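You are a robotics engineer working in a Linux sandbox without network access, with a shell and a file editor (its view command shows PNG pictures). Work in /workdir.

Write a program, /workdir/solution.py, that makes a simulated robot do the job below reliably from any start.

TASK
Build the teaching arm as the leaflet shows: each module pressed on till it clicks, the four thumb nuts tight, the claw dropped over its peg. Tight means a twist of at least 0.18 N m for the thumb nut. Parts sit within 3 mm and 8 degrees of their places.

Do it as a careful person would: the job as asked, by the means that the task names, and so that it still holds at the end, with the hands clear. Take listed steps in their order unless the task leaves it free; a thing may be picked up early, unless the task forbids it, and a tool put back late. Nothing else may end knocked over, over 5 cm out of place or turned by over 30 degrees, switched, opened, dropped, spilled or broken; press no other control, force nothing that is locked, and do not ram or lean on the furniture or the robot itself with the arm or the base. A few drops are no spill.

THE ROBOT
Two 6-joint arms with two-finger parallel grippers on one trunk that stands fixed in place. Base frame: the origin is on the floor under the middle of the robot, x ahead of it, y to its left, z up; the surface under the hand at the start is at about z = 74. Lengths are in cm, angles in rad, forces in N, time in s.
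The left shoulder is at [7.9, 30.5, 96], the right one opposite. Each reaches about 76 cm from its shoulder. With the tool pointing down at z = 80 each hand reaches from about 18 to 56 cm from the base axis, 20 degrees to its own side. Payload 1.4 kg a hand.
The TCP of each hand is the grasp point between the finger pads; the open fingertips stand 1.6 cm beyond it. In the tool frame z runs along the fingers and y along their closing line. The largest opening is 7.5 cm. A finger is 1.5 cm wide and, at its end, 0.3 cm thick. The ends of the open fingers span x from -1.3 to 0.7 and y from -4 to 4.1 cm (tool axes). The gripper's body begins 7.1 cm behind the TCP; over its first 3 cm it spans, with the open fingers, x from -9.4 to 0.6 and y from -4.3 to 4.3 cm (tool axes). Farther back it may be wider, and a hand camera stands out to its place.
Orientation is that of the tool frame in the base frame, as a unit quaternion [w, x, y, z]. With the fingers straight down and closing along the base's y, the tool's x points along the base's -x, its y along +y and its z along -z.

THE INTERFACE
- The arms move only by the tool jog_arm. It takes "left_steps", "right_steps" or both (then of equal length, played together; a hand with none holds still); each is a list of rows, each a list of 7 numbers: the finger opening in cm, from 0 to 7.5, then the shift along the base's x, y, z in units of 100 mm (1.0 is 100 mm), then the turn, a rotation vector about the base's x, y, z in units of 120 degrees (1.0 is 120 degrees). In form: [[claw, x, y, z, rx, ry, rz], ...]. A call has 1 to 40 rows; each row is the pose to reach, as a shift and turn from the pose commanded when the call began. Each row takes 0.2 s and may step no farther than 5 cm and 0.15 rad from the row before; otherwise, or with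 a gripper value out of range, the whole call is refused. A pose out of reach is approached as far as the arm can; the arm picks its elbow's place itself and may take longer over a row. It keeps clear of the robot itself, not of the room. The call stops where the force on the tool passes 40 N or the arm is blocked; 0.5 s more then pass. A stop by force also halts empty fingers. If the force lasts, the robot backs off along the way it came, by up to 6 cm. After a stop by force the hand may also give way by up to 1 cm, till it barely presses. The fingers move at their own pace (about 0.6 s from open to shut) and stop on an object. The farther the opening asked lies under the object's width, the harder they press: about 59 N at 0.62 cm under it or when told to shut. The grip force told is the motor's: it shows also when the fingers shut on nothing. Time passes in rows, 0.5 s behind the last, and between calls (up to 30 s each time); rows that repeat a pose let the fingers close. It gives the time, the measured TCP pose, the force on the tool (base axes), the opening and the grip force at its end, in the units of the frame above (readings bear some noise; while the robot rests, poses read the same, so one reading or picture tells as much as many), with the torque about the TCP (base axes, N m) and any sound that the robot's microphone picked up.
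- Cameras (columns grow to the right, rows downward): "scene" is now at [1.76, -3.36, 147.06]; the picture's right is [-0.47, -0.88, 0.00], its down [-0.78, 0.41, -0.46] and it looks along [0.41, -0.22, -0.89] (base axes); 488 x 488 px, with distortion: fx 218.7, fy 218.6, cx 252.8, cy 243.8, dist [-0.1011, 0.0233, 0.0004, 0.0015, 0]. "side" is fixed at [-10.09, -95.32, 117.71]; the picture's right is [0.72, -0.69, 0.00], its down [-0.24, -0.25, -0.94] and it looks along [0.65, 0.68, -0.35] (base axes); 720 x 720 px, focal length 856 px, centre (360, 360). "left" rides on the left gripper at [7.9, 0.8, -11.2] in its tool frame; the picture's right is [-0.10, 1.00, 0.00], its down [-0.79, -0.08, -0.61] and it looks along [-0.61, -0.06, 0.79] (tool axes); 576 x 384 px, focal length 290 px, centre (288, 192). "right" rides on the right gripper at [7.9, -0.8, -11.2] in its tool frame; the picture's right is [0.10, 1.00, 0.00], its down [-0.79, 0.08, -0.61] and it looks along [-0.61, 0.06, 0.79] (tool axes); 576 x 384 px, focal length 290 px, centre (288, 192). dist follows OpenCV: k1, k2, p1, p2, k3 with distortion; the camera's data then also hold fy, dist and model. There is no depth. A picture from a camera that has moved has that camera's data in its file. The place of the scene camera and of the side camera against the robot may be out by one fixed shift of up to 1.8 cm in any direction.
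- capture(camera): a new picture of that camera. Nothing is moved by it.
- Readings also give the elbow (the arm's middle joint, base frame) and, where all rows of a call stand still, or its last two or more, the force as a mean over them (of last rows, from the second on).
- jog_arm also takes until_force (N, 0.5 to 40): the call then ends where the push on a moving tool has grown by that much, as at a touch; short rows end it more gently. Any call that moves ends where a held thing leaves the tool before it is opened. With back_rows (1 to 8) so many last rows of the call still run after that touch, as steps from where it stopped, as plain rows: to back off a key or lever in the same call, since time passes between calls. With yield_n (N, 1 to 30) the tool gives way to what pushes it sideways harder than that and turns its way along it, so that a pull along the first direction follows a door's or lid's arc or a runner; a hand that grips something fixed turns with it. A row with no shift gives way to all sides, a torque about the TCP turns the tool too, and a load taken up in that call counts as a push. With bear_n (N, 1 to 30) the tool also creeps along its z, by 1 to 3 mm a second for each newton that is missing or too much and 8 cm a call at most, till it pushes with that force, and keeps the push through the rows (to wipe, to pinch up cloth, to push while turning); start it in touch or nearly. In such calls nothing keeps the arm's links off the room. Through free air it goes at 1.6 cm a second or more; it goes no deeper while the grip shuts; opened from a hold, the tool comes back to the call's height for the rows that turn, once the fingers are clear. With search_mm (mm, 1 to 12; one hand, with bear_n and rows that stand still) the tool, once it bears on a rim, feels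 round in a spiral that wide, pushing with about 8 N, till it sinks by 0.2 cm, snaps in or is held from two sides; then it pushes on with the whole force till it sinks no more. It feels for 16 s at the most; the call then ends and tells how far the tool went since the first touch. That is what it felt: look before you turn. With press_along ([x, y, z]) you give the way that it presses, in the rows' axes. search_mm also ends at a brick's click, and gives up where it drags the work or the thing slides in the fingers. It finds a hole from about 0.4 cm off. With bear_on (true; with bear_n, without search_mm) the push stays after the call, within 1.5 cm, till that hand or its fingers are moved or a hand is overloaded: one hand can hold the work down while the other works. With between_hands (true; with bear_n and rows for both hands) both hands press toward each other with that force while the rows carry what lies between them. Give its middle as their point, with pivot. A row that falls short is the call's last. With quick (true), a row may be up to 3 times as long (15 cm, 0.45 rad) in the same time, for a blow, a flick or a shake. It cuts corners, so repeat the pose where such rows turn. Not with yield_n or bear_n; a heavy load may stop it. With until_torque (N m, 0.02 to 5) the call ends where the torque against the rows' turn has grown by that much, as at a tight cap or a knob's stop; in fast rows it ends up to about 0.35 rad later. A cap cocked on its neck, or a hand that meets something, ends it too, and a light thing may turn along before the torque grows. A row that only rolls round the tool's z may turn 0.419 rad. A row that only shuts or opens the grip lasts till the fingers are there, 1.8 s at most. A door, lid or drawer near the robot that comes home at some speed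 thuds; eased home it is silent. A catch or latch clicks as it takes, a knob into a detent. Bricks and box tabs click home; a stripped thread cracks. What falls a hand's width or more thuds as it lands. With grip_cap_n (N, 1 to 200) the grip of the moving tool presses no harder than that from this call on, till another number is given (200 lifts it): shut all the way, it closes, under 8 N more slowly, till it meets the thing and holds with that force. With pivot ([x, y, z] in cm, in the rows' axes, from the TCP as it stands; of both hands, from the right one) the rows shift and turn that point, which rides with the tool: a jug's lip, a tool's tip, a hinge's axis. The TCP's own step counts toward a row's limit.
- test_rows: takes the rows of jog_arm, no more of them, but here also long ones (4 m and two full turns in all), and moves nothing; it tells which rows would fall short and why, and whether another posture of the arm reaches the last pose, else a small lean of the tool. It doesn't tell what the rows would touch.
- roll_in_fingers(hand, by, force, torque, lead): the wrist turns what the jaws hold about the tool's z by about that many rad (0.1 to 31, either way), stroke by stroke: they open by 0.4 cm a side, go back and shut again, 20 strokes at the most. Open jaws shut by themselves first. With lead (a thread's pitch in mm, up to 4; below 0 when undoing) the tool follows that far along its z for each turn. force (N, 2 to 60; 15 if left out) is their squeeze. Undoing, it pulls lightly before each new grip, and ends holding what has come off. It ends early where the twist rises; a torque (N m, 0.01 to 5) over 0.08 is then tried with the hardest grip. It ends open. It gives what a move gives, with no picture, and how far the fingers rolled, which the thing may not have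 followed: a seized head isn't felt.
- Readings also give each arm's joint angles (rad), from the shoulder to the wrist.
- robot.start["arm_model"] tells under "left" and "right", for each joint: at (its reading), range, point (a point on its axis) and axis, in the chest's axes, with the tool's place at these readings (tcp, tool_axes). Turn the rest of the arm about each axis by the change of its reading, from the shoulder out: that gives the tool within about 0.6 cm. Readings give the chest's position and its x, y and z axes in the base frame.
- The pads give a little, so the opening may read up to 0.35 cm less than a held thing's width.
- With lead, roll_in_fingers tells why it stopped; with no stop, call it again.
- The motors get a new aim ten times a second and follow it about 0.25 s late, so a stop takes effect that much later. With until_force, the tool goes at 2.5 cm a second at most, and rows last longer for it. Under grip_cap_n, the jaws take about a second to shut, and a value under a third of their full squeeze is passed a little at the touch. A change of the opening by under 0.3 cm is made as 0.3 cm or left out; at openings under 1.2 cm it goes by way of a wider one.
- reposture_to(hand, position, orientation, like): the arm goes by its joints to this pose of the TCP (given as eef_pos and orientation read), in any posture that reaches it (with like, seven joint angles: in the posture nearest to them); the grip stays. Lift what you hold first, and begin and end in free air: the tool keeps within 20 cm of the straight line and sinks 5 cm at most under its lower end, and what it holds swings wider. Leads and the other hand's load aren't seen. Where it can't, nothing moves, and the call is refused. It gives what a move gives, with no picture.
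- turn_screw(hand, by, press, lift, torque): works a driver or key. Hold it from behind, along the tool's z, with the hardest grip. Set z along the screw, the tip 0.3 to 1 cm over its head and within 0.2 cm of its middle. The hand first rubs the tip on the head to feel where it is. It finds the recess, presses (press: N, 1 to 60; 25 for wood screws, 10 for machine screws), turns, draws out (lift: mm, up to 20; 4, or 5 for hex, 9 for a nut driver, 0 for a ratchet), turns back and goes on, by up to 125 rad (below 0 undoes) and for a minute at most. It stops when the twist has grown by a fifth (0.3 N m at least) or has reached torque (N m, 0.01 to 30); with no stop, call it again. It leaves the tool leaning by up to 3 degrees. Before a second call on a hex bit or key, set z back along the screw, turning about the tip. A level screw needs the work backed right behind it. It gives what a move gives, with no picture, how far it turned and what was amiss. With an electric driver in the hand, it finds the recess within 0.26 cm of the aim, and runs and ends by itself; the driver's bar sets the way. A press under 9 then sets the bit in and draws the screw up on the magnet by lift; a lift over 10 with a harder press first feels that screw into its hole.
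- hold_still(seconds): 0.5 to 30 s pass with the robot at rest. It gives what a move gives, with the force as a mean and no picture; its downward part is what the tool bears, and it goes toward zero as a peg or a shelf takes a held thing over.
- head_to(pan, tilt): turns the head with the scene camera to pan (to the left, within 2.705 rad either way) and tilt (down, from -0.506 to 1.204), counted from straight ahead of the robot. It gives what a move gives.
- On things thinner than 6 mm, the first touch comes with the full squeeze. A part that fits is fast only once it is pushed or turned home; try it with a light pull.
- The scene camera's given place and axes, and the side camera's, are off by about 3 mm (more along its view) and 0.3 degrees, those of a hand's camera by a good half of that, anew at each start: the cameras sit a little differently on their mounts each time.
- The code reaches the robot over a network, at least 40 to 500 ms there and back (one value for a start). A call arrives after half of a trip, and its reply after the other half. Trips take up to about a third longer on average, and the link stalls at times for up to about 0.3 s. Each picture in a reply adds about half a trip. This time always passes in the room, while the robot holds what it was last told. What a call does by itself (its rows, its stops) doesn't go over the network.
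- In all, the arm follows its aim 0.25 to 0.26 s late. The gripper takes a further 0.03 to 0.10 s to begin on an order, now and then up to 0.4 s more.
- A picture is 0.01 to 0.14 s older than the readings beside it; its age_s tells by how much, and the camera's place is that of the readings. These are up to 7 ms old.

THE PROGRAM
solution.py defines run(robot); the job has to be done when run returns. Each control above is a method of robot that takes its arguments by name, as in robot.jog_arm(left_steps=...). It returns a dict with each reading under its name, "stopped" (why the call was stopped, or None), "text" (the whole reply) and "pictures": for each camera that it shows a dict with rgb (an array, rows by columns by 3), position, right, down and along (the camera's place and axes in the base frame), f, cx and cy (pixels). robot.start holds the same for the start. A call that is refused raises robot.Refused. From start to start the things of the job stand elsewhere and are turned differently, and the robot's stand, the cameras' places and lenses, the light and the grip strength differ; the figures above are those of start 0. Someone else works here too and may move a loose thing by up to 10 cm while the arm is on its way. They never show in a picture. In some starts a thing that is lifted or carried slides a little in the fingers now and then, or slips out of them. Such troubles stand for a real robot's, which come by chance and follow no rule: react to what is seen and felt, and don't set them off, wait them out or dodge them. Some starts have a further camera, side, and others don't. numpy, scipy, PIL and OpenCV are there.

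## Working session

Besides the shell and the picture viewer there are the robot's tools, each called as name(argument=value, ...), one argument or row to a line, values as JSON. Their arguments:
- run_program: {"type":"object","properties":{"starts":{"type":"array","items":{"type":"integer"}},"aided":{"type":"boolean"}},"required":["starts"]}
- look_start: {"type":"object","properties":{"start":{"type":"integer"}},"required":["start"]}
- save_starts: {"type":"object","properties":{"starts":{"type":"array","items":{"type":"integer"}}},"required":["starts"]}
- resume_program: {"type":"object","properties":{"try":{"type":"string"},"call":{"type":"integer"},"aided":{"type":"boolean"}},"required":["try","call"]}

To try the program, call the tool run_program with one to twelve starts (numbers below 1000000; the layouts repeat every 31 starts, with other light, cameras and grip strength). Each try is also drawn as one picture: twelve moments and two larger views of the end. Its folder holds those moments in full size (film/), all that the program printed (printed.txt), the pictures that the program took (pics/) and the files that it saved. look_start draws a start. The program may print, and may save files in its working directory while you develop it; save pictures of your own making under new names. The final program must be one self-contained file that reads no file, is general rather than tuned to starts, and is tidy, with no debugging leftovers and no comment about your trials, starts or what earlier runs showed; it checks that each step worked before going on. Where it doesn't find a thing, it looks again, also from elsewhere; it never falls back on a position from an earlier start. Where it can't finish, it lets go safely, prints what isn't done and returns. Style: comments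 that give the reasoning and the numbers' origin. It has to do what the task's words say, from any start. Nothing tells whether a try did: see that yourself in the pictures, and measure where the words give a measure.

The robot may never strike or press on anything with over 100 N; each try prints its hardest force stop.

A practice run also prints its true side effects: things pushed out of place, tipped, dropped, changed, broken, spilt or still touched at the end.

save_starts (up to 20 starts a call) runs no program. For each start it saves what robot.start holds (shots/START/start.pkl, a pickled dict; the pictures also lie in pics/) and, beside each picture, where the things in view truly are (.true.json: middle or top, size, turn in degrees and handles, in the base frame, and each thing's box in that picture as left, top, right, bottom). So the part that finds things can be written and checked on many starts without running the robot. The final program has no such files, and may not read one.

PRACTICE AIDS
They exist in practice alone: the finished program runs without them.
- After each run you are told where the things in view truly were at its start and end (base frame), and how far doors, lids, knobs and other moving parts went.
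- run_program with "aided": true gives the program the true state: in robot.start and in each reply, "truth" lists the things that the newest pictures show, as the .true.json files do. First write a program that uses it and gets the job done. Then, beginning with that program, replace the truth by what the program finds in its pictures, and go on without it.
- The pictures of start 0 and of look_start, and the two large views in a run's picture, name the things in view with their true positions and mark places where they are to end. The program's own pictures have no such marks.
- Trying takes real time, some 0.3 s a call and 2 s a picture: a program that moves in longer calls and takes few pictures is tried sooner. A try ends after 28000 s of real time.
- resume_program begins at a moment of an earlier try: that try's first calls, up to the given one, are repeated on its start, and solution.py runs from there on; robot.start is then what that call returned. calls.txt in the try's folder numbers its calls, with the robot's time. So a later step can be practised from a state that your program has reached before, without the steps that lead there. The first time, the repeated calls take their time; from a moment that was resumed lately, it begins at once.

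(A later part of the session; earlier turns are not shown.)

run_program(
  starts=[156,159,162,164,169,171,172,175,178,181,182,185],
)

```text
start 156: the program ran to its end; ended at 1422 s after 754 calls; force stops 0; side effects: none; picture: runs/030_start156/film.png
truly, at the start (base frame, cm): arm base middle [51.8, -12.6, 77.2], turned -80.0 degrees; battery pack middle [44.2, -31.9, 74.9], turned -84.0 degrees; spacer middle [51.6, 29.0, 76.7], turned -95.0 degrees; spacer middle [51.1, 24.1, 76.7], turned -95.0 degrees; spacer middle [50.6, 19.1, 76.7], turned -95.0 degrees; spacer middle [50.2, 14.1, 76.7], turned -95.0 degrees; deck plate middle [72.3, 11.4, 75.7], turned -119.0 degrees; claw middle [68.5, -45.8, 75.1], turned -79.0 degrees; control board middle [49.6, -32.8, 75.2], turned -87.0 degrees; radio module middle [41.3, -46.8, 75.0], turned -68.0 degrees; base servo middle [60.5, 8.6, 76.6], turned -76.0 degrees; thumb nut middle [46.0, 29.6, 75.4], turned -95.0 degrees; thumb nut middle [45.5, 24.6, 75.4], turned -95.0 degrees; thumb nut middle [45.1, 19.6, 75.4], turned -95.0 degrees; thumb nut middle [44.6, 14.6, 75.4], turned -95.0 degrees; turret disc middle [60.6, -29.0, 75.1], turned -90.0 degrees
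truly, at the end (base frame, cm): arm base middle [51.7, -12.5, 77.2], turned -80.0 degrees; battery pack middle [49.2, -19.9, 76.3], turned -80.0 degrees; spacer middle [48.2, -13.4, 77.3], turned -140.0 degrees; spacer middle [46.6, -4.5, 77.3], turned -124.0 degrees; spacer middle [55.2, -12.2, 77.3], turned -125.0 degrees; spacer middle [53.8, -3.3, 77.3], turned -134.0 degrees; deck plate middle [51.0, -8.4, 79.5], turned -80.0 degrees; claw middle [52.7, -18.1, 94.7], turned -80.0 degrees; control board middle [55.8, -18.7, 76.6], turned -80.0 degrees; radio module middle [56.1, -20.0, 78.1], turned -80.0 degrees; base servo middle [51.0, -8.4, 78.1], turned -80.0 degrees; thumb nut middle [48.2, -13.4, 80.4], turned -134.0 degrees; thumb nut middle [46.6, -4.6, 80.4], turned -131.0 degrees; thumb nut middle [55.3, -12.2, 80.4], turned -135.0 degrees; thumb nut middle [53.7, -3.3, 80.4], turned -116.0 degrees; turret disc middle [51.0, -8.4, 81.0], turned -80.0 degrees
disc: it lies elsewhere than thought
The teaching arm is built.

start 159: the program ran to its end; ended at 1682 s after 811 calls; force stops 0; side effects: none; picture: runs/030_start159/film.png
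truly, at the start (base frame, cm): arm base middle [54.5, -4.2, 77.2], turned -87.0 degrees; battery pack middle [44.0, -23.5, 74.9], turned -69.0 degrees; spacer middle [43.6, 35.4, 76.7], turned -90.0 degrees; spacer middle [43.5, 30.4, 76.7], turned -90.0 degrees; spacer middle [43.5, 25.4, 76.7], turned -90.0 degrees; spacer middle [43.5, 20.4, 76.7], turned -90.0 degrees; deck plate middle [60.6, 16.5, 75.7], turned -85.0 degrees; claw middle [72.5, -33.8, 75.1], turned -72.0 degrees; control board middle [44.1, -31.9, 75.2], turned -72.0 degrees; radio module middle [41.3, -46.9, 75.0], turned -53.0 degrees; base servo middle [43.4, 10.8, 76.6], turned -95.0 degrees; thumb nut middle [38.0, 35.4, 75.4], turned -90.0 degrees; thumb nut middle [37.9, 30.4, 75.4], turned -90.0 degrees; thumb nut middle [37.9, 25.4, 75.4], turned -90.0 degrees; thumb nut middle [37.9, 20.4, 75.4], turned -90.0 degrees; turret disc middle [56.0, -20.6, 75.1], turned -70.0 degrees
truly, at the end (base frame, cm): arm base middle [54.5, -4.2, 77.2], turned -88.0 degrees; battery pack middle [51.0, -11.2, 76.3], turned -88.0 degrees; spacer middle [50.9, -4.7, 77.3], turned -132.0 degrees; spacer middle [50.6, 4.3, 77.3], turned -117.0 degrees; spacer middle [58.1, -4.4, 77.3], turned -117.0 degrees; spacer middle [57.8, 4.6, 77.3], turned -103.0 degrees; deck plate middle [54.3, -0.1, 79.5], turned -88.0 degrees; claw middle [54.5, -9.9, 94.7], turned -89.0 degrees; control board middle [57.8, -10.9, 76.6], turned -88.0 degrees; radio module middle [57.8, -12.3, 78.1], turned -88.0 degrees; base servo middle [54.3, 0.0, 78.1], turned -88.0 degrees; thumb nut middle [50.9, -4.7, 80.4], turned -123.0 degrees; thumb nut middle [50.5, 4.3, 80.4], turned -122.0 degrees; thumb nut middle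 [58.1, -4.4, 80.4], turned -150.0 degrees; thumb nut middle [57.7, 4.6, 80.4], turned -103.0 degrees; turret disc middle [54.3, 0.0, 81.0], turned -86.0 degrees
The teaching arm is built.

start 162: the program ran to its end; ended at 1464 s after 828 calls; force stops 0; side effects: none; picture: runs/030_start162/film.png
truly, at the start (base frame, cm): arm base middle [48.5, -6.5, 77.2], turned -98.0 degrees; battery pack middle [41.5, -25.1, 74.9], turned -75.0 degrees; spacer middle [51.4, 33.4, 76.7], turned -90.0 degrees; spacer middle [51.3, 28.4, 76.7], turned -90.0 degrees; spacer middle [51.3, 23.4, 76.7], turned -90.0 degrees; spacer middle [51.3, 18.4, 76.7], turned -90.0 degrees; deck plate middle [60.7, 15.4, 75.7], turned -91.0 degrees; claw middle [74.5, -35.5, 75.1], turned -101.0 degrees; control board middle [46.4, -33.5, 75.2], turned -89.0 degrees; radio module middle [52.3, -40.0, 75.0], turned -103.0 degrees; base servo middle [47.9, 10.5, 76.6], turned -101.0 degrees; thumb nut middle [45.8, 33.5, 75.4], turned -90.0 degrees; thumb nut middle [45.7, 28.5, 75.4], turned -90.0 degrees; thumb nut middle [45.7, 23.5, 75.4], turned -90.0 degrees; thumb nut middle [45.7, 18.5, 75.4], turned -90.0 degrees; turret disc middle [55.5, -23.5, 75.1], turned -74.0 degrees
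truly, at the end (base frame, cm): arm base middle [48.5, -6.5, 77.2], turned -98.0 degrees; battery pack middle [43.8, -12.6, 76.3], turned -98.0 degrees; spacer middle [44.9, -6.2, 77.3], turned -128.0 degrees; spacer middle [46.2, 2.6, 77.3], turned -128.0 degrees; spacer middle [52.0, -7.3, 77.3], turned -113.0 degrees; spacer middle [53.3, 1.6, 77.3], turned -97.0 degrees; deck plate middle [49.1, -2.4, 79.5], turned -98.0 degrees; claw middle [47.7, -12.1, 94.7], turned -97.0 degrees; control board middle [50.5, -13.6, 76.6], turned -98.0 degrees; radio module middle [50.3, -15.0, 78.1], turned -98.0 degrees; base servo middle [49.1, -2.3, 78.1], turned -98.0 degrees; thumb nut middle [44.9, -6.3, 80.4], turned -140.0 degrees; thumb nut middle [46.1, 2.6, 80.4], turned -129.0 degrees; thumb nut middle [52.0, -7.3, 80.4], turned -109.0 degrees; thumb nut middle [53.3, 1.6, 80.4], turned -102.0 degrees; turret disc middle [49.1, -2.3, 81.0], turned -97.0 degrees
The teaching arm is built.

start 164: the program ran to its end; ended at 1481 s after 844 calls; force stops 0; side effects: none; picture: runs/030_start164/film.png
truly, at the start (base frame, cm): arm base middle [51.3, -7.3, 77.2], turned -108.0 degrees; battery pack middle [43.9, -25.6, 74.9], turned -84.0 degrees; spacer middle [47.7, 33.8, 76.7], turned -78.0 degrees; spacer middle [48.8, 28.9, 76.7], turned -78.0 degrees; spacer middle [49.9, 24.0, 76.7], turned -78.0 degrees; spacer middle [51.0, 19.1, 76.7], turned -78.0 degrees; deck plate middle [62.0, 16.2, 75.7], turned -88.0 degrees; claw middle [69.3, -39.8, 75.1], turned -75.0 degrees; control board middle [46.6, -35.9, 75.2], turned -75.0 degrees; radio module middle [45.4, -42.2, 75.0], turned -60.0 degrees; base servo middle [43.2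, 11.1, 76.6], turned -64.0 degrees; thumb nut middle [42.3, 32.6, 75.4], turned -78.0 degrees; thumb nut middle [43.3, 27.7, 75.4], turned -78.0 degrees; thumb nut middle [44.4, 22.8, 75.4], turned -78.0 degrees; thumb nut middle [45.5, 17.9, 75.4], turned -78.0 degrees; turret disc middle [55.1, -25.0, 75.1], turned -101.0 degrees
truly, at the end (base frame, cm): arm base middle [51.2, -7.2, 77.2], turned -108.0 degrees; battery pack middle [45.5, -12.5, 76.3], turned -108.0 degrees; spacer middle [47.8, -6.3, 77.3], turned -134.0 degrees; spacer middle [50.5, 2.2, 77.3], turned -109.0 degrees; spacer middle [54.6, -8.6, 77.3], turned -108.0 degrees; spacer middle [57.3, 0.0, 77.3], turned -93.0 degrees; deck plate middle [52.5, -3.1, 79.5], turned -108.0 degrees; claw middle [49.3, -12.5, 94.7], turned -109.0 degrees; control board middle [52.0, -14.6, 76.6], turned -108.0 degrees; radio module middle [51.5, -15.9, 78.1], turned -108.0 degrees; base servo middle [52.5, -3.2, 78.1], turned -108.0 degrees; thumb nut middle [47.7, -6.4, 80.4], turned -117.0 degrees; thumb nut middle [50.5, 2.2, 80.4], turned -100.0 degrees; thumb nut middle [54.6, -8.6, 80.4], turned -102.0 degrees; thumb nut middle [57.3, 0.0, 80.4], turned -99.0 degrees; turret disc middle [52.5, -3.2, 81.0], turned -109.0 degrees
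deck: it does not go home
The teaching arm is built.

start 169: the program ran to its end; ended at 1269 s after 678 calls; force stops 0; side effects: none; picture: runs/030_start169/film.png
truly, at the start (base frame, cm): arm base middle [50.3, 4.4, 77.2], turned -84.0 degrees; battery pack middle [40.2, -18.0, 74.9], turned -83.0 degrees; spacer middle [44.0, 46.3, 76.7], turned -84.0 degrees; spacer middle [44.5, 41.3, 76.7], turned -84.0 degrees; spacer middle [45.0, 36.3, 76.7], turned -84.0 degrees; spacer middle [45.5, 31.3, 76.7], turned -84.0 degrees; deck plate middle [57.9, 26.0, 75.7], turned -73.0 degrees; claw middle [72.1, -28.1, 75.1], turned -73.0 degrees; control board middle [48.4, -21.3, 75.2], turned -95.0 degrees; radio module middle [54.7, -21.3, 75.0], turned -86.0 degrees; base servo middle [37.8, 13.1, 76.6], turned -90.0 degrees; thumb nut middle [38.4, 45.7, 75.4], turned -84.0 degrees; thumb nut middle [38.9, 40.7, 75.4], turned -84.0 degrees; thumb nut middle [39.4, 35.7, 75.4], turned -84.0 degrees; thumb nut middle [40.0, 30.8, 75.4], turned -84.0 degrees; turret disc middle [50.3, -12.7, 75.1], turned -50.0 degrees
truly, at the end (base frame, cm): arm base middle [50.3, 4.5, 77.2], turned -84.0 degrees; battery pack middle [47.3, -2.6, 76.3], turned -84.0 degrees; spacer middle [46.7, 3.8, 77.3], turned -144.0 degrees; spacer middle [45.8, 12.8, 77.3], turned -114.0 degrees; spacer middle [53.9, 4.6, 77.3], turned -114.0 degrees; spacer middle [53.0, 13.5, 77.3], turned -99.0 degrees; deck plate middle [49.9, 8.7, 79.5], turned -84.0 degrees; claw middle [50.9, -1.1, 94.7], turned -84.0 degrees; control board middle [54.0, -2.0, 76.6], turned -84.0 degrees; radio module middle [54.1, -3.3, 78.1], turned -84.0 degrees; base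 servo middle [49.9, 8.7, 78.1], turned -84.0 degrees; thumb nut middle [46.7, 3.8, 80.4], turned -135.0 degrees; thumb nut middle [45.8, 12.8, 80.4], turned -134.0 degrees; thumb nut middle [53.9, 4.6, 80.4], turned -119.0 degrees; thumb nut middle [53.0, 13.5, 80.4], turned -89.0 degrees; turret disc middle [49.9, 8.7, 81.0], turned -83.0 degrees
The teaching arm is built.

start 171: the program ran to its end; ended at 1885 s after 908 calls; force stops 0; side effects: none; picture: runs/030_start171/film.png
truly, at the start (base frame, cm): arm base middle [58.8, -0.5, 77.2], turned -90.0 degrees; battery pack middle [44.0, -9.1, 74.9], turned -94.0 degrees; spacer middle [53.9, 36.6, 76.7], turned -113.0 degrees; spacer middle [52.0, 32.0, 76.7], turned -113.0 degrees; spacer middle [50.0, 27.4, 76.7], turned -113.0 degrees; spacer middle [48.1, 22.8, 76.7], turned -113.0 degrees; deck plate middle [64.0, 22.2, 75.7], turned -87.0 degrees; claw middle [68.1, -32.1, 75.1], turned -105.0 degrees; control board middle [37.6, -22.0, 75.2], turned -135.0 degrees; radio module middle [52.7, -40.8, 75.0], turned -65.0 degrees; base servo middle [41.3, 13.9, 76.6], turned -82.0 degrees; thumb nut middle [48.8, 38.8, 75.4], turned -113.0 degrees; thumb nut middle [46.8, 34.2, 75.4], turned -113.0 degrees; thumb nut middle [44.9, 29.6, 75.4], turned -113.0 degrees; thumb nut middle [42.9, 25.0, 75.4], turned -113.0 degrees; turret disc middle [54.7, -18.9, 75.1], turned -70.0 degrees
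truly, at the end (base frame, cm): arm base middle [58.7, -0.4, 77.2], turned -89.0 degrees; battery pack middle [55.0, -7.2, 76.3], turned -89.0 degrees; spacer middle [55.1, -0.8, 77.3], turned -149.0 degrees; spacer middle [55.0, 8.3, 77.3], turned -149.0 degrees; spacer middle [62.3, -0.7, 77.3], turned -135.0 degrees; spacer middle [62.2, 8.3, 77.3], turned -121.0 degrees; deck plate middle [58.6, 3.8, 79.5], turned -90.0 degrees; claw middle [58.7, -6.0, 94.7], turned -90.0 degrees; control board middle [61.8, -7.1, 76.6], turned -89.0 degrees; radio module middle [61.8, -8.5, 78.1], turned -90.0 degrees; base servo middle [58.6, 3.8, 78.1], turned -89.0 degrees; thumb nut middle [55.1, -0.7, 80.4], turned -138.0 degrees; thumb nut middle [55.0, 8.3, 80.4], turned -141.0 degrees; thumb nut middle [62.3, -0.6, 80.4], turned -127.0 degrees; thumb nut middle [62.2, 8.4, 80.4], turned -162.0 degrees; turret disc middle [58.6, 3.8, 81.0], turned -87.0 degrees
forearm: the forearm is not where it was
The teaching arm is built.

start 172: the program ran to its end; ended at 1322 s after 742 calls; force stops 0; side effects: none; picture: runs/030_start172/film.png
truly, at the start (base frame, cm): arm base middle [55.6, -2.7, 77.2], turned -87.0 degrees; battery pack middle [41.6, -12.6, 74.9], turned -53.0 degrees; spacer middle [49.2, 40.5, 76.7], turned -85.0 degrees; spacer middle [49.6, 35.5, 76.7], turned -85.0 degrees; spacer middle [50.0, 30.5, 76.7], turned -85.0 degrees; spacer middle [50.4, 25.5, 76.7], turned -85.0 degrees; deck plate middle [60.5, 18.9, 75.7], turned -107.0 degrees; claw middle [67.5, -33.3, 75.1], turned -86.0 degrees; control board middle [47.0, -21.0, 75.2], turned -69.0 degrees; radio module middle [44.1, -27.2, 75.0], turned -116.0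 degrees; base servo middle [45.1, 8.4, 76.6], turned -83.0 degrees; thumb nut middle [43.6, 40.0, 75.4], turned -85.0 degrees; thumb nut middle [44.0, 35.1, 75.4], turned -85.0 degrees; thumb nut middle [44.4, 30.1, 75.4], turned -85.0 degrees; thumb nut middle [44.8, 25.1, 75.4], turned -85.0 degrees; turret disc middle [57.3, -19.6, 75.1], turned -98.0 degrees
truly, at the end (base frame, cm): arm base middle [55.6, -2.6, 77.2], turned -87.0 degrees; battery pack middle [52.2, -9.6, 76.3], turned -87.0 degrees; spacer middle [52.0, -3.0, 77.3], turned -147.0 degrees; spacer middle [51.6, 6.0, 77.3], turned -117.0 degrees; spacer middle [59.2, -2.7, 77.3], turned -117.0 degrees; spacer middle [58.8, 6.3, 77.3], turned -102.0 degrees; deck plate middle [55.4, 1.6, 79.5], turned -88.0 degrees; claw middle [67.5, -33.3, 75.1], turned -86.0 degrees; control board middle [58.9, -9.2, 76.6], turned -87.0 degrees; radio module middle [59.0, -10.6, 78.1], turned -88.0 degrees; base servo middle [55.4, 1.6, 78.1], turned -87.0 degrees; thumb nut middle [52.0, -3.1, 80.4], turned -154.0 degrees; thumb nut middle [51.6, 5.9, 80.4], turned -108.0 degrees; thumb nut middle [59.2, -2.7, 80.4], turned -149.0 degrees; thumb nut middle [58.8, 6.3, 80.4], turned -92.0 degrees; turret disc middle [55.4, 1.6, 81.0], turned -88.0 degrees
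disc: it lies elsewhere than thought
head: the fingers met something 0.0 cm wide
head: it lies elsewhere than thought
head: no hand can take it to its seat
head: no hand can take it to its seat
head: no hand can take it to its seat
head: no hand can take it to its seat
Not done: head, claw

start 175: the program ran to its end; ended at 1390 s after 748 calls; force stops 0; side effects: none; picture: runs/030_start175/film.png
truly, at the start (base frame, cm): arm base middle [51.9, -4.7, 77.2], turned -82.0 degrees; battery pack middle [41.8, -27.1, 74.9], turned -90.0 degrees; spacer middle [48.1, 37.2, 76.7], turned -76.0 degrees; spacer middle [49.3, 32.4, 76.7], turned -76.0 degrees; spacer middle [50.5, 27.5, 76.7], turned -76.0 degrees; spacer middle [51.6, 22.6, 76.7], turned -76.0 degrees; deck plate middle [62.8, 16.1, 75.7], turned -90.0 degrees; claw middle [64.7, -39.3, 75.1], turned -88.0 degrees; control board middle [43.8, -37.1, 75.2], turned -124.0 degrees; radio module middle [55.5, -36.6, 75.0], turned -66.0 degrees; base servo middle [51.9, 12.0, 76.6], turned -95.0 degrees; thumb nut middle [42.7, 35.9, 75.4], turned -76.0 degrees; thumb nut middle [43.8, 31.0, 75.4], turned -76.0 degrees; thumb nut middle [45.0, 26.2, 75.4], turned -76.0 degrees; thumb nut middle [46.2, 21.3, 75.4], turned -76.0 degrees; turret disc middle [50.8, -22.4, 75.1], turned -99.0 degrees
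truly, at the end (base frame, cm): arm base middle [51.9, -4.5, 77.2], turned -82.0 degrees; battery pack middle [49.1, -11.8, 76.3], turned -82.0 degrees; spacer middle [48.4, -5.3, 77.3], turned -127.0 degrees; spacer middle [47.1, 3.6, 77.3], turned -112.0 degrees; spacer middle [55.5, -4.3, 77.3], turned -111.0 degrees; spacer middle [54.2, 4.6, 77.3], turned -97.0 degrees; deck plate middle [51.3, -0.4, 79.5], turned -82.0 degrees; claw middle [52.6, -10.2, 94.7], turned -83.0 degrees; control board middle [55.8, -10.8, 76.6], turned -82.0 degrees; radio module middle [56.0, -12.2, 78.1], turned -82.0 degrees; base servo middle [51.3, -0.4, 78.1], turned -82.0 degrees; thumb nut middle [48.3, -5.3, 80.4], turned -150.0 degrees; thumb nut middle [47.1, 3.6, 80.4], turned -105.0 degrees; thumb nut middle [55.5, -4.3, 80.4], turned -105.0 degrees; thumb nut middle [54.2, 4.6, 80.4], turned -86.0 degrees; turret disc middle [51.3, -0.4, 81.0], turned -81.0 degrees
head: it lies elsewhere than thought
The teaching arm is built.

start 178: the program ran to its end; ended at 1847 s after 835 calls; force stops 0; side effects: none; picture: runs/030_start178/film.png
truly, at the start (base frame, cm): arm base middle [58.3, -4.3, 77.2], turned -92.0 degrees; battery pack middle [43.6, -19.8, 74.9], turned -81.0 degrees; spacer middle [55.6, 35.7, 76.7], turned -94.0 degrees; spacer middle [55.3, 30.7, 76.7], turned -94.0 degrees; spacer middle [54.9, 25.7, 76.7], turned -94.0 degrees; spacer middle [54.5, 20.7, 76.7], turned -94.0 degrees; deck plate middle [71.8, 17.6, 75.7], turned -85.0 degrees; claw middle [65.7, -40.1, 75.1], turned -109.0 degrees; control board middle [41.9, -29.7, 75.2], turned -58.0 degrees; radio module middle [49.8, -44.0, 75.0], turned -79.0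 degrees; base servo middle [47.3, 4.5, 76.6], turned -110.0 degrees; thumb nut middle [50.0, 36.1, 75.4], turned -94.0 degrees; thumb nut middle [49.7, 31.1, 75.4], turned -94.0 degrees; thumb nut middle [49.3, 26.1, 75.4], turned -94.0 degrees; thumb nut middle [49.0, 21.1, 75.4], turned -94.0 degrees; turret disc middle [59.5, -25.7, 75.1], turned -68.0 degrees
truly, at the end (base frame, cm): arm base middle [58.0, -4.3, 77.2], turned -93.0 degrees; battery pack middle [54.0, -10.8, 76.3], turned -92.0 degrees; spacer middle [54.5, -4.4, 77.3], turned -122.0 degrees; spacer middle [54.9, 4.6, 77.3], turned -122.0 degrees; spacer middle [61.6, -4.7, 77.3], turned -123.0 degrees; spacer middle [62.1, 4.3, 77.3], turned -105.0 degrees; deck plate middle [58.2, -0.1, 79.5], turned -93.0 degrees; claw middle [57.7, -9.9, 94.7], turned -93.0 degrees; control board middle [60.7, -11.2, 76.6], turned -93.0 degrees; radio module middle [60.7, -12.6, 78.1], turned -93.0 degrees; base servo middle [58.2, -0.1, 78.1], turned -93.0 degrees; thumb nut middle [54.4, -4.4, 80.4], turned -146.0 degrees; thumb nut middle [54.8, 4.6, 80.4], turned -116.0 degrees; thumb nut middle [61.6, -4.7, 80.4], turned -113.0 degrees; thumb nut middle [62.0, 4.3, 80.4], turned -101.0 degrees; turret disc middle [58.2, -0.1, 81.0], turned -92.0 degrees
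The teaching arm is built.

start 181: the program ran to its end; ended at 1410 s after 735 calls; force stops 0; side effects: none; picture: runs/030_start181/film.png
truly, at the start (base frame, cm): arm base middle [52.0, -6.3, 77.2], turned -84.0 degrees; battery pack middle [39.9, -26.8, 74.9], turned -69.0 degrees; spacer middle [47.7, 34.3, 76.7], turned -94.0 degrees; spacer middle [47.3, 29.3, 76.7], turned -94.0 degrees; spacer middle [46.9, 24.3, 76.7], turned -94.0 degrees; spacer middle [46.5, 19.4, 76.7], turned -94.0 degrees; deck plate middle [58.2, 15.5, 75.7], turned -103.0 degrees; claw middle [72.5, -35.1, 75.1], turned -128.0 degrees; control board middle [46.0, -29.2, 75.2], turned -90.0 degrees; radio module middle [47.3, -39.8, 75.0], turned -91.0 degrees; base servo middle [48.3, 12.0, 76.6], turned -82.0 degrees; thumb nut middle [42.1, 34.7, 75.4], turned -94.0 degrees; thumb nut middle [41.7, 29.8, 75.4], turned -94.0 degrees; thumb nut middle [41.3, 24.8, 75.4], turned -94.0 degrees; thumb nut middle [40.9, 19.8, 75.4], turned -94.0 degrees; turret disc middle [53.0, -26.1, 75.1], turned -114.0 degrees
truly, at the end (base frame, cm): arm base middle [52.0, -6.2, 77.2], turned -84.0 degrees; battery pack middle [49.0, -13.4, 76.3], turned -84.0 degrees; spacer middle [48.5, -6.9, 77.3], turned -129.0 degrees; spacer middle [47.5, 2.0, 77.3], turned -129.0 degrees; spacer middle [55.6, -6.2, 77.3], turned -129.0 degrees; spacer middle [54.7, 2.8, 77.3], turned -114.0 degrees; deck plate middle [51.5, -2.1, 79.5], turned -84.0 degrees; claw middle [52.5, -11.8, 94.7], turned -85.0 degrees; control board middle [55.7, -12.7, 76.6], turned -84.0 degrees; radio module middle [55.9, -14.1, 78.1], turned -84.0 degrees; base servo middle [51.6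, -2.0, 78.1], turned -84.0 degrees; thumb nut middle [48.5, -6.9, 80.4], turned -155.0 degrees; thumb nut middle [47.5, 2.1, 80.4], turned -121.0 degrees; thumb nut middle [55.6, -6.1, 80.4], turned -124.0 degrees; thumb nut middle [54.7, 2.8, 80.4], turned -107.0 degrees; turret disc middle [51.6, -2.0, 81.0], turned -84.0 degrees
The teaching arm is built.

start 182: the program ran to its end; ended at 1263 s after 709 calls; force stops 0; side effects: none; picture: runs/030_start182/film.png
truly, at the start (base frame, cm): arm base middle [50.9, 4.4, 77.2], turned -88.0 degrees; battery pack middle [43.9, -14.9, 74.9], turned -79.0 degrees; spacer middle [49.0, 43.7, 76.7], turned -94.0 degrees; spacer middle [48.7, 38.7, 76.7], turned -94.0 degrees; spacer middle [48.3, 33.7, 76.7], turned -94.0 degrees; spacer middle [48.0, 28.8, 76.7], turned -94.0 degrees; deck plate middle [58.0, 28.0, 75.7], turned -89.0 degrees; claw middle [65.8, -29.8, 75.1], turned -95.0 degrees; control board middle [33.2, -17.0, 75.2], turned -95.0 degrees; radio module middle [35.3, -25.3, 75.0], turned -109.0 degrees; base servo middle [36.7, 11.5, 76.6], turned -84.0 degrees; thumb nut middle [43.4, 44.1, 75.4], turned -94.0 degrees; thumb nut middle [43.1, 39.1, 75.4], turned -94.0 degrees; thumb nut middle [42.8, 34.1, 75.4], turned -94.0 degrees; thumb nut middle [42.4, 29.1, 75.4], turned -94.0 degrees; turret disc middle [56.4, -14.0, 75.1], turned -111.0 degrees
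truly, at the end (base frame, cm): arm base middle [51.0, 4.5, 77.2], turned -88.0 degrees; battery pack middle [47.5, -2.4, 76.3], turned -88.0 degrees; spacer middle [47.5, 4.1, 77.3], turned -134.0 degrees; spacer middle [47.1, 13.1, 77.3], turned -133.0 degrees; spacer middle [54.7, 4.3, 77.3], turned -134.0 degrees; spacer middle [54.4, 13.4, 77.3], turned -103.0 degrees; deck plate middle [50.9, 8.7, 79.5], turned -88.0 degrees; claw middle [50.9, -1.1, 94.7], turned -91.0 degrees; control board middle [54.2, -2.2, 76.6], turned -88.0 degrees; radio module middle [54.3, -3.6, 78.1], turned -88.0 degrees; base servo middle [50.9, 8.7, 78.1], turned -88.0 degrees; thumb nut middle [47.4, 4.1, 80.4], turned -152.0 degrees; thumb nut middle [47.2, 13.1, 80.4], turned -124.0 degrees; thumb nut middle [54.6, 4.3, 80.4], turned -121.0 degrees; thumb nut middle [54.4, 13.3, 80.4], turned -109.0 degrees; turret disc middle [50.9, 8.7, 81.0], turned -89.0 degrees
The teaching arm is built.

start 185: the program ran to its end; ended at 1630 s after 919 calls; force stops 0; side effects: none; picture: runs/030_start185/film.png
truly, at the start (base frame, cm): arm base middle [54.8, -0.1, 77.2], turned -102.0 degrees; battery pack middle [38.9, -8.7, 74.9], turned -56.0 degrees; spacer middle [41.6, 41.6, 76.7], turned -55.0 degrees; spacer middle [44.5, 37.5, 76.7], turned -55.0 degrees; spacer middle [47.4, 33.4, 76.7], turned -55.0 degrees; spacer middle [50.3, 29.3, 76.7], turned -55.0 degrees; deck plate middle [60.8, 21.6, 75.7], turned -86.0 degrees; claw middle [70.7, -26.5, 75.1], turned -94.0 degrees; control board middle [40.4, -33.1, 75.2], turned -83.0 degrees; radio module middle [47.0, -40.3, 75.0], turned -75.0 degrees; base servo middle [36.5, 10.2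, 76.6], turned -90.0 degrees; thumb nut middle [37.0, 38.3, 75.4], turned -55.0 degrees; thumb nut middle [39.9, 34.2, 75.4], turned -55.0 degrees; thumb nut middle [42.8, 30.2, 75.4], turned -55.0 degrees; thumb nut middle [45.7, 26.1, 75.4], turned -55.0 degrees; turret disc middle [51.5, -19.2, 75.1], turned -98.0 degrees
truly, at the end (base frame, cm): arm base middle [54.6, 0.3, 77.2], turned -101.0 degrees; battery pack middle [49.6, -5.6, 76.3], turned -101.0 degrees; spacer middle [51.0, 0.6, 77.3], turned -101.0 degrees; spacer middle [52.7, 9.5, 77.3], turned -86.0 degrees; spacer middle [58.1, -0.7, 77.3], turned -86.0 degrees; spacer middle [59.8, 8.2, 77.3], turned -86.0 degrees; deck plate middle [55.5, 4.4, 79.5], turned -101.0 degrees; claw middle [53.5, -5.3, 94.7], turned -102.0 degrees; control board middle [56.3, -7.0, 76.6], turned -101.0 degrees; radio module middle [56.0, -8.3, 78.1], turned -101.0 degrees; base servo middle [55.4, 4.4, 78.1], turned -101.0 degrees; thumb nut middle [51.0, 0.7, 80.4], turned -110.0 degrees; thumb nut middle [52.7, 9.5, 80.4], turned -94.0 degrees; thumb nut middle [58.1, -0.7, 80.4], turned -91.0 degrees; thumb nut middle [59.8, 8.1, 80.4], turned -61.0 degrees; turret disc middle [55.4, 4.4, 81.0], turned -101.0 degrees
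The teaching arm is built.
```

```bash
cd /workdir; grep -n "===== head" runs/030_start172/log.txt; awk '/===== forearm/{f=1} f' runs/030_start172/log.txt | grep -v "look" | cut -c1-230 | tail -60
```

```text
[694 1244s] ===== forearm right 90 45 cost 1.8 2.46 2.46
[697 1254s]   approach (3.38 0.47 -3.44|0.4 -0.1 -1.4) moved (0.00 0.00 0.00|0.0 0.0 0.0)
[699 1256s]   approach (1.18 0.14 -1.62|-0.0 0.6 -0.4) moved (-0.00 0.00 0.00|0.0 -0.0 0.0)
[700 1258s]   gripped 1.27 53.9 [-7.  -0.8  3.1] (-0.05 0.13 -0.16|-0.1 0.3 0.3)
[702 1260s]   lifted (0.07 -0.01 -0.02|0.2 -0.2 -0.2) 0.71 1.27
[704 1266s]   see enter F (-0.11 -0.52 3.13|-0.3 -0.7 2.0) F [ 0.2 -0.6  1.9] aim [0. 0.] ray [-0.08  0.93 -0.37]
[706 1268s]   see enter F (0.15 0.13 1.94|0.0 0.1 0.2) F [0.2 0.4 2. ] aim [0. 0.] ray [-0.06  0.93 -0.36]
[708 1271s]   see enter T (0.13 0.35 0.88|1.6 -0.4 -0.6) F [-0.5  0.9  6. ] aim [0. 0.] ray [-0.04  0.94 -0.33]
[710 1273s]   see enter F (0.03 -0.01 0.75|-0.5 -0.7 -0.3) F [6.4 6.6 1.5] aim [0. 0.] ray [-0.04  0.93 -0.37]
[712 1274s]   see enter F (-0.26 0.34 1.78|0.7 0.3 -0.2) F [4.5 4.6 0. ] aim [0. 0.] ray [-0.05  0.94 -0.35]
[714 1276s]   see enter F (-0.00 -0.06 1.42|-0.3 0.1 0.2) F [-2.   0.8 -2.2] aim [0. 0.] ray [-0.06  0.93 -0.36]
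[716 1278s]   see enter T (-0.00 -0.11 0.47|-0.5 -0.4 0.3) F [8.2 6.6 1.1] aim [0. 0.] ray [-0.06  0.93 -0.36]
[717 1280s]   push 22 [-3.  -2.4 18.9] 0 (-0.23 0.02 -0.69|-0.7 1.3 0.3)
[718 1281s]    HEARD snap None
[718 1281s]   push 30.0 [-0.6 -0.4 24.4] 1 (-0.37 -0.22 -1.30|-0.8 1.5 0.1)
[720 1284s]   released (0.00 -0.04 0.02|-0.0 0.1 -0.1) 0.69 clicks 1
[720 1284s] ===== stopover head left 90 57 18 cost inf -> 2.1 [ 41.21 -23.4 ]
[723 1294s]   approach (3.77 -1.34 -2.57|0.5 -0.4 -1.0) moved (-0.00 -0.01 -0.00|0.0 0.0 0.0)
[725 1296s]   approach (1.67 -0.40 -1.44|0.6 0.6 -0.1) moved (0.00 -0.01 -0.00|0.0 -0.0 0.0)
[726 1299s]   gripped 0.0 39.9 [-3.1  0.   1.6] (0.12 0.08 0.02|0.2 -0.2 -0.0)
[727 1302s] SETBACK head the fingers met something 0.0 cm wide | fit:2484 set_on:2450 relay:2384 pick:2324
[727 1302s] ===== stopover head left 90 57 18 cost inf -> 2.3 [37.21 -7.4 ]
[729 1304s]    guess head 0.64 [77.97 26.04 74.03] 0 -109
[729 1304s]   approach (5.88 -2.46 -1.55|1.5 -0.9 10.1) moved (1.75 -1.11 0.01|0.9 0.4 10.7)
[729 1304s] SETBACK head it lies elsewhere than thought | fit:2484 set_on:2450 relay:2384 pick:2314
[729 1304s] SETBACK head no hand can take it to its seat | fit:2484 set_on:2453
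[729 1304s] SEEK head [78.33 25.93 74.03]
[731 1308s]    guess head 0.83 [79.95 25.14 74.09] 0 -113
[733 1310s]    find head [(0, 18.4), (1, 16.1), (2, 14.1), (3, 14.3), (4, 12.2), (5, 14.0)]
[733 1310s]    guess head 0.82 [80.09 25.   74.03] 0 -116
[733 1310s]    examined head [80.14 25.01 74.03] 0.0
[733 1310s] SETBACK head no hand can take it to its seat | fit:2484 set_on:2453
[733 1310s] SEEK head [80.14 25.01 74.03]
[735 1312s]    guess head 0.82 [80.41 25.03 74.02] 0 -116
[737 1314s]    find head [(0, 18.4), (1, 17.3), (2, 15.3), (3, 14.3), (4, 12.7), (5, 14.5)]
[737 1314s]    guess head 0.84 [80.19 25.1  74.03] 0 -108
[737 1314s]    examined head [80.22 25.1  74.03] 0.0
[737 1314s] SETBACK head no hand can take it to its seat | fit:2484 set_on:2453
[737 1314s] SEEK head [80.22 25.1  74.03]
[739 1316s]    guess head 0.82 [80.57 25.1  74.02] 0 -112
[741 1318s]    find head [(0, 18.5), (1, 16.9), (2, 14.5), (3, 13.3), (4, 11.5), (5, 14.9)]
[741 1318s]    guess head 0.83 [80.51 25.09 74.03] 0 -111
[741 1318s]    examined head [80.51 25.07 74.03] 0.0
[741 1318s] SETBACK head no hand can take it to its seat | fit:2484 set_on:2453
[742 1322s] END ['head', 'claw']
[742 1322s] real 2686 cpu 134
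```

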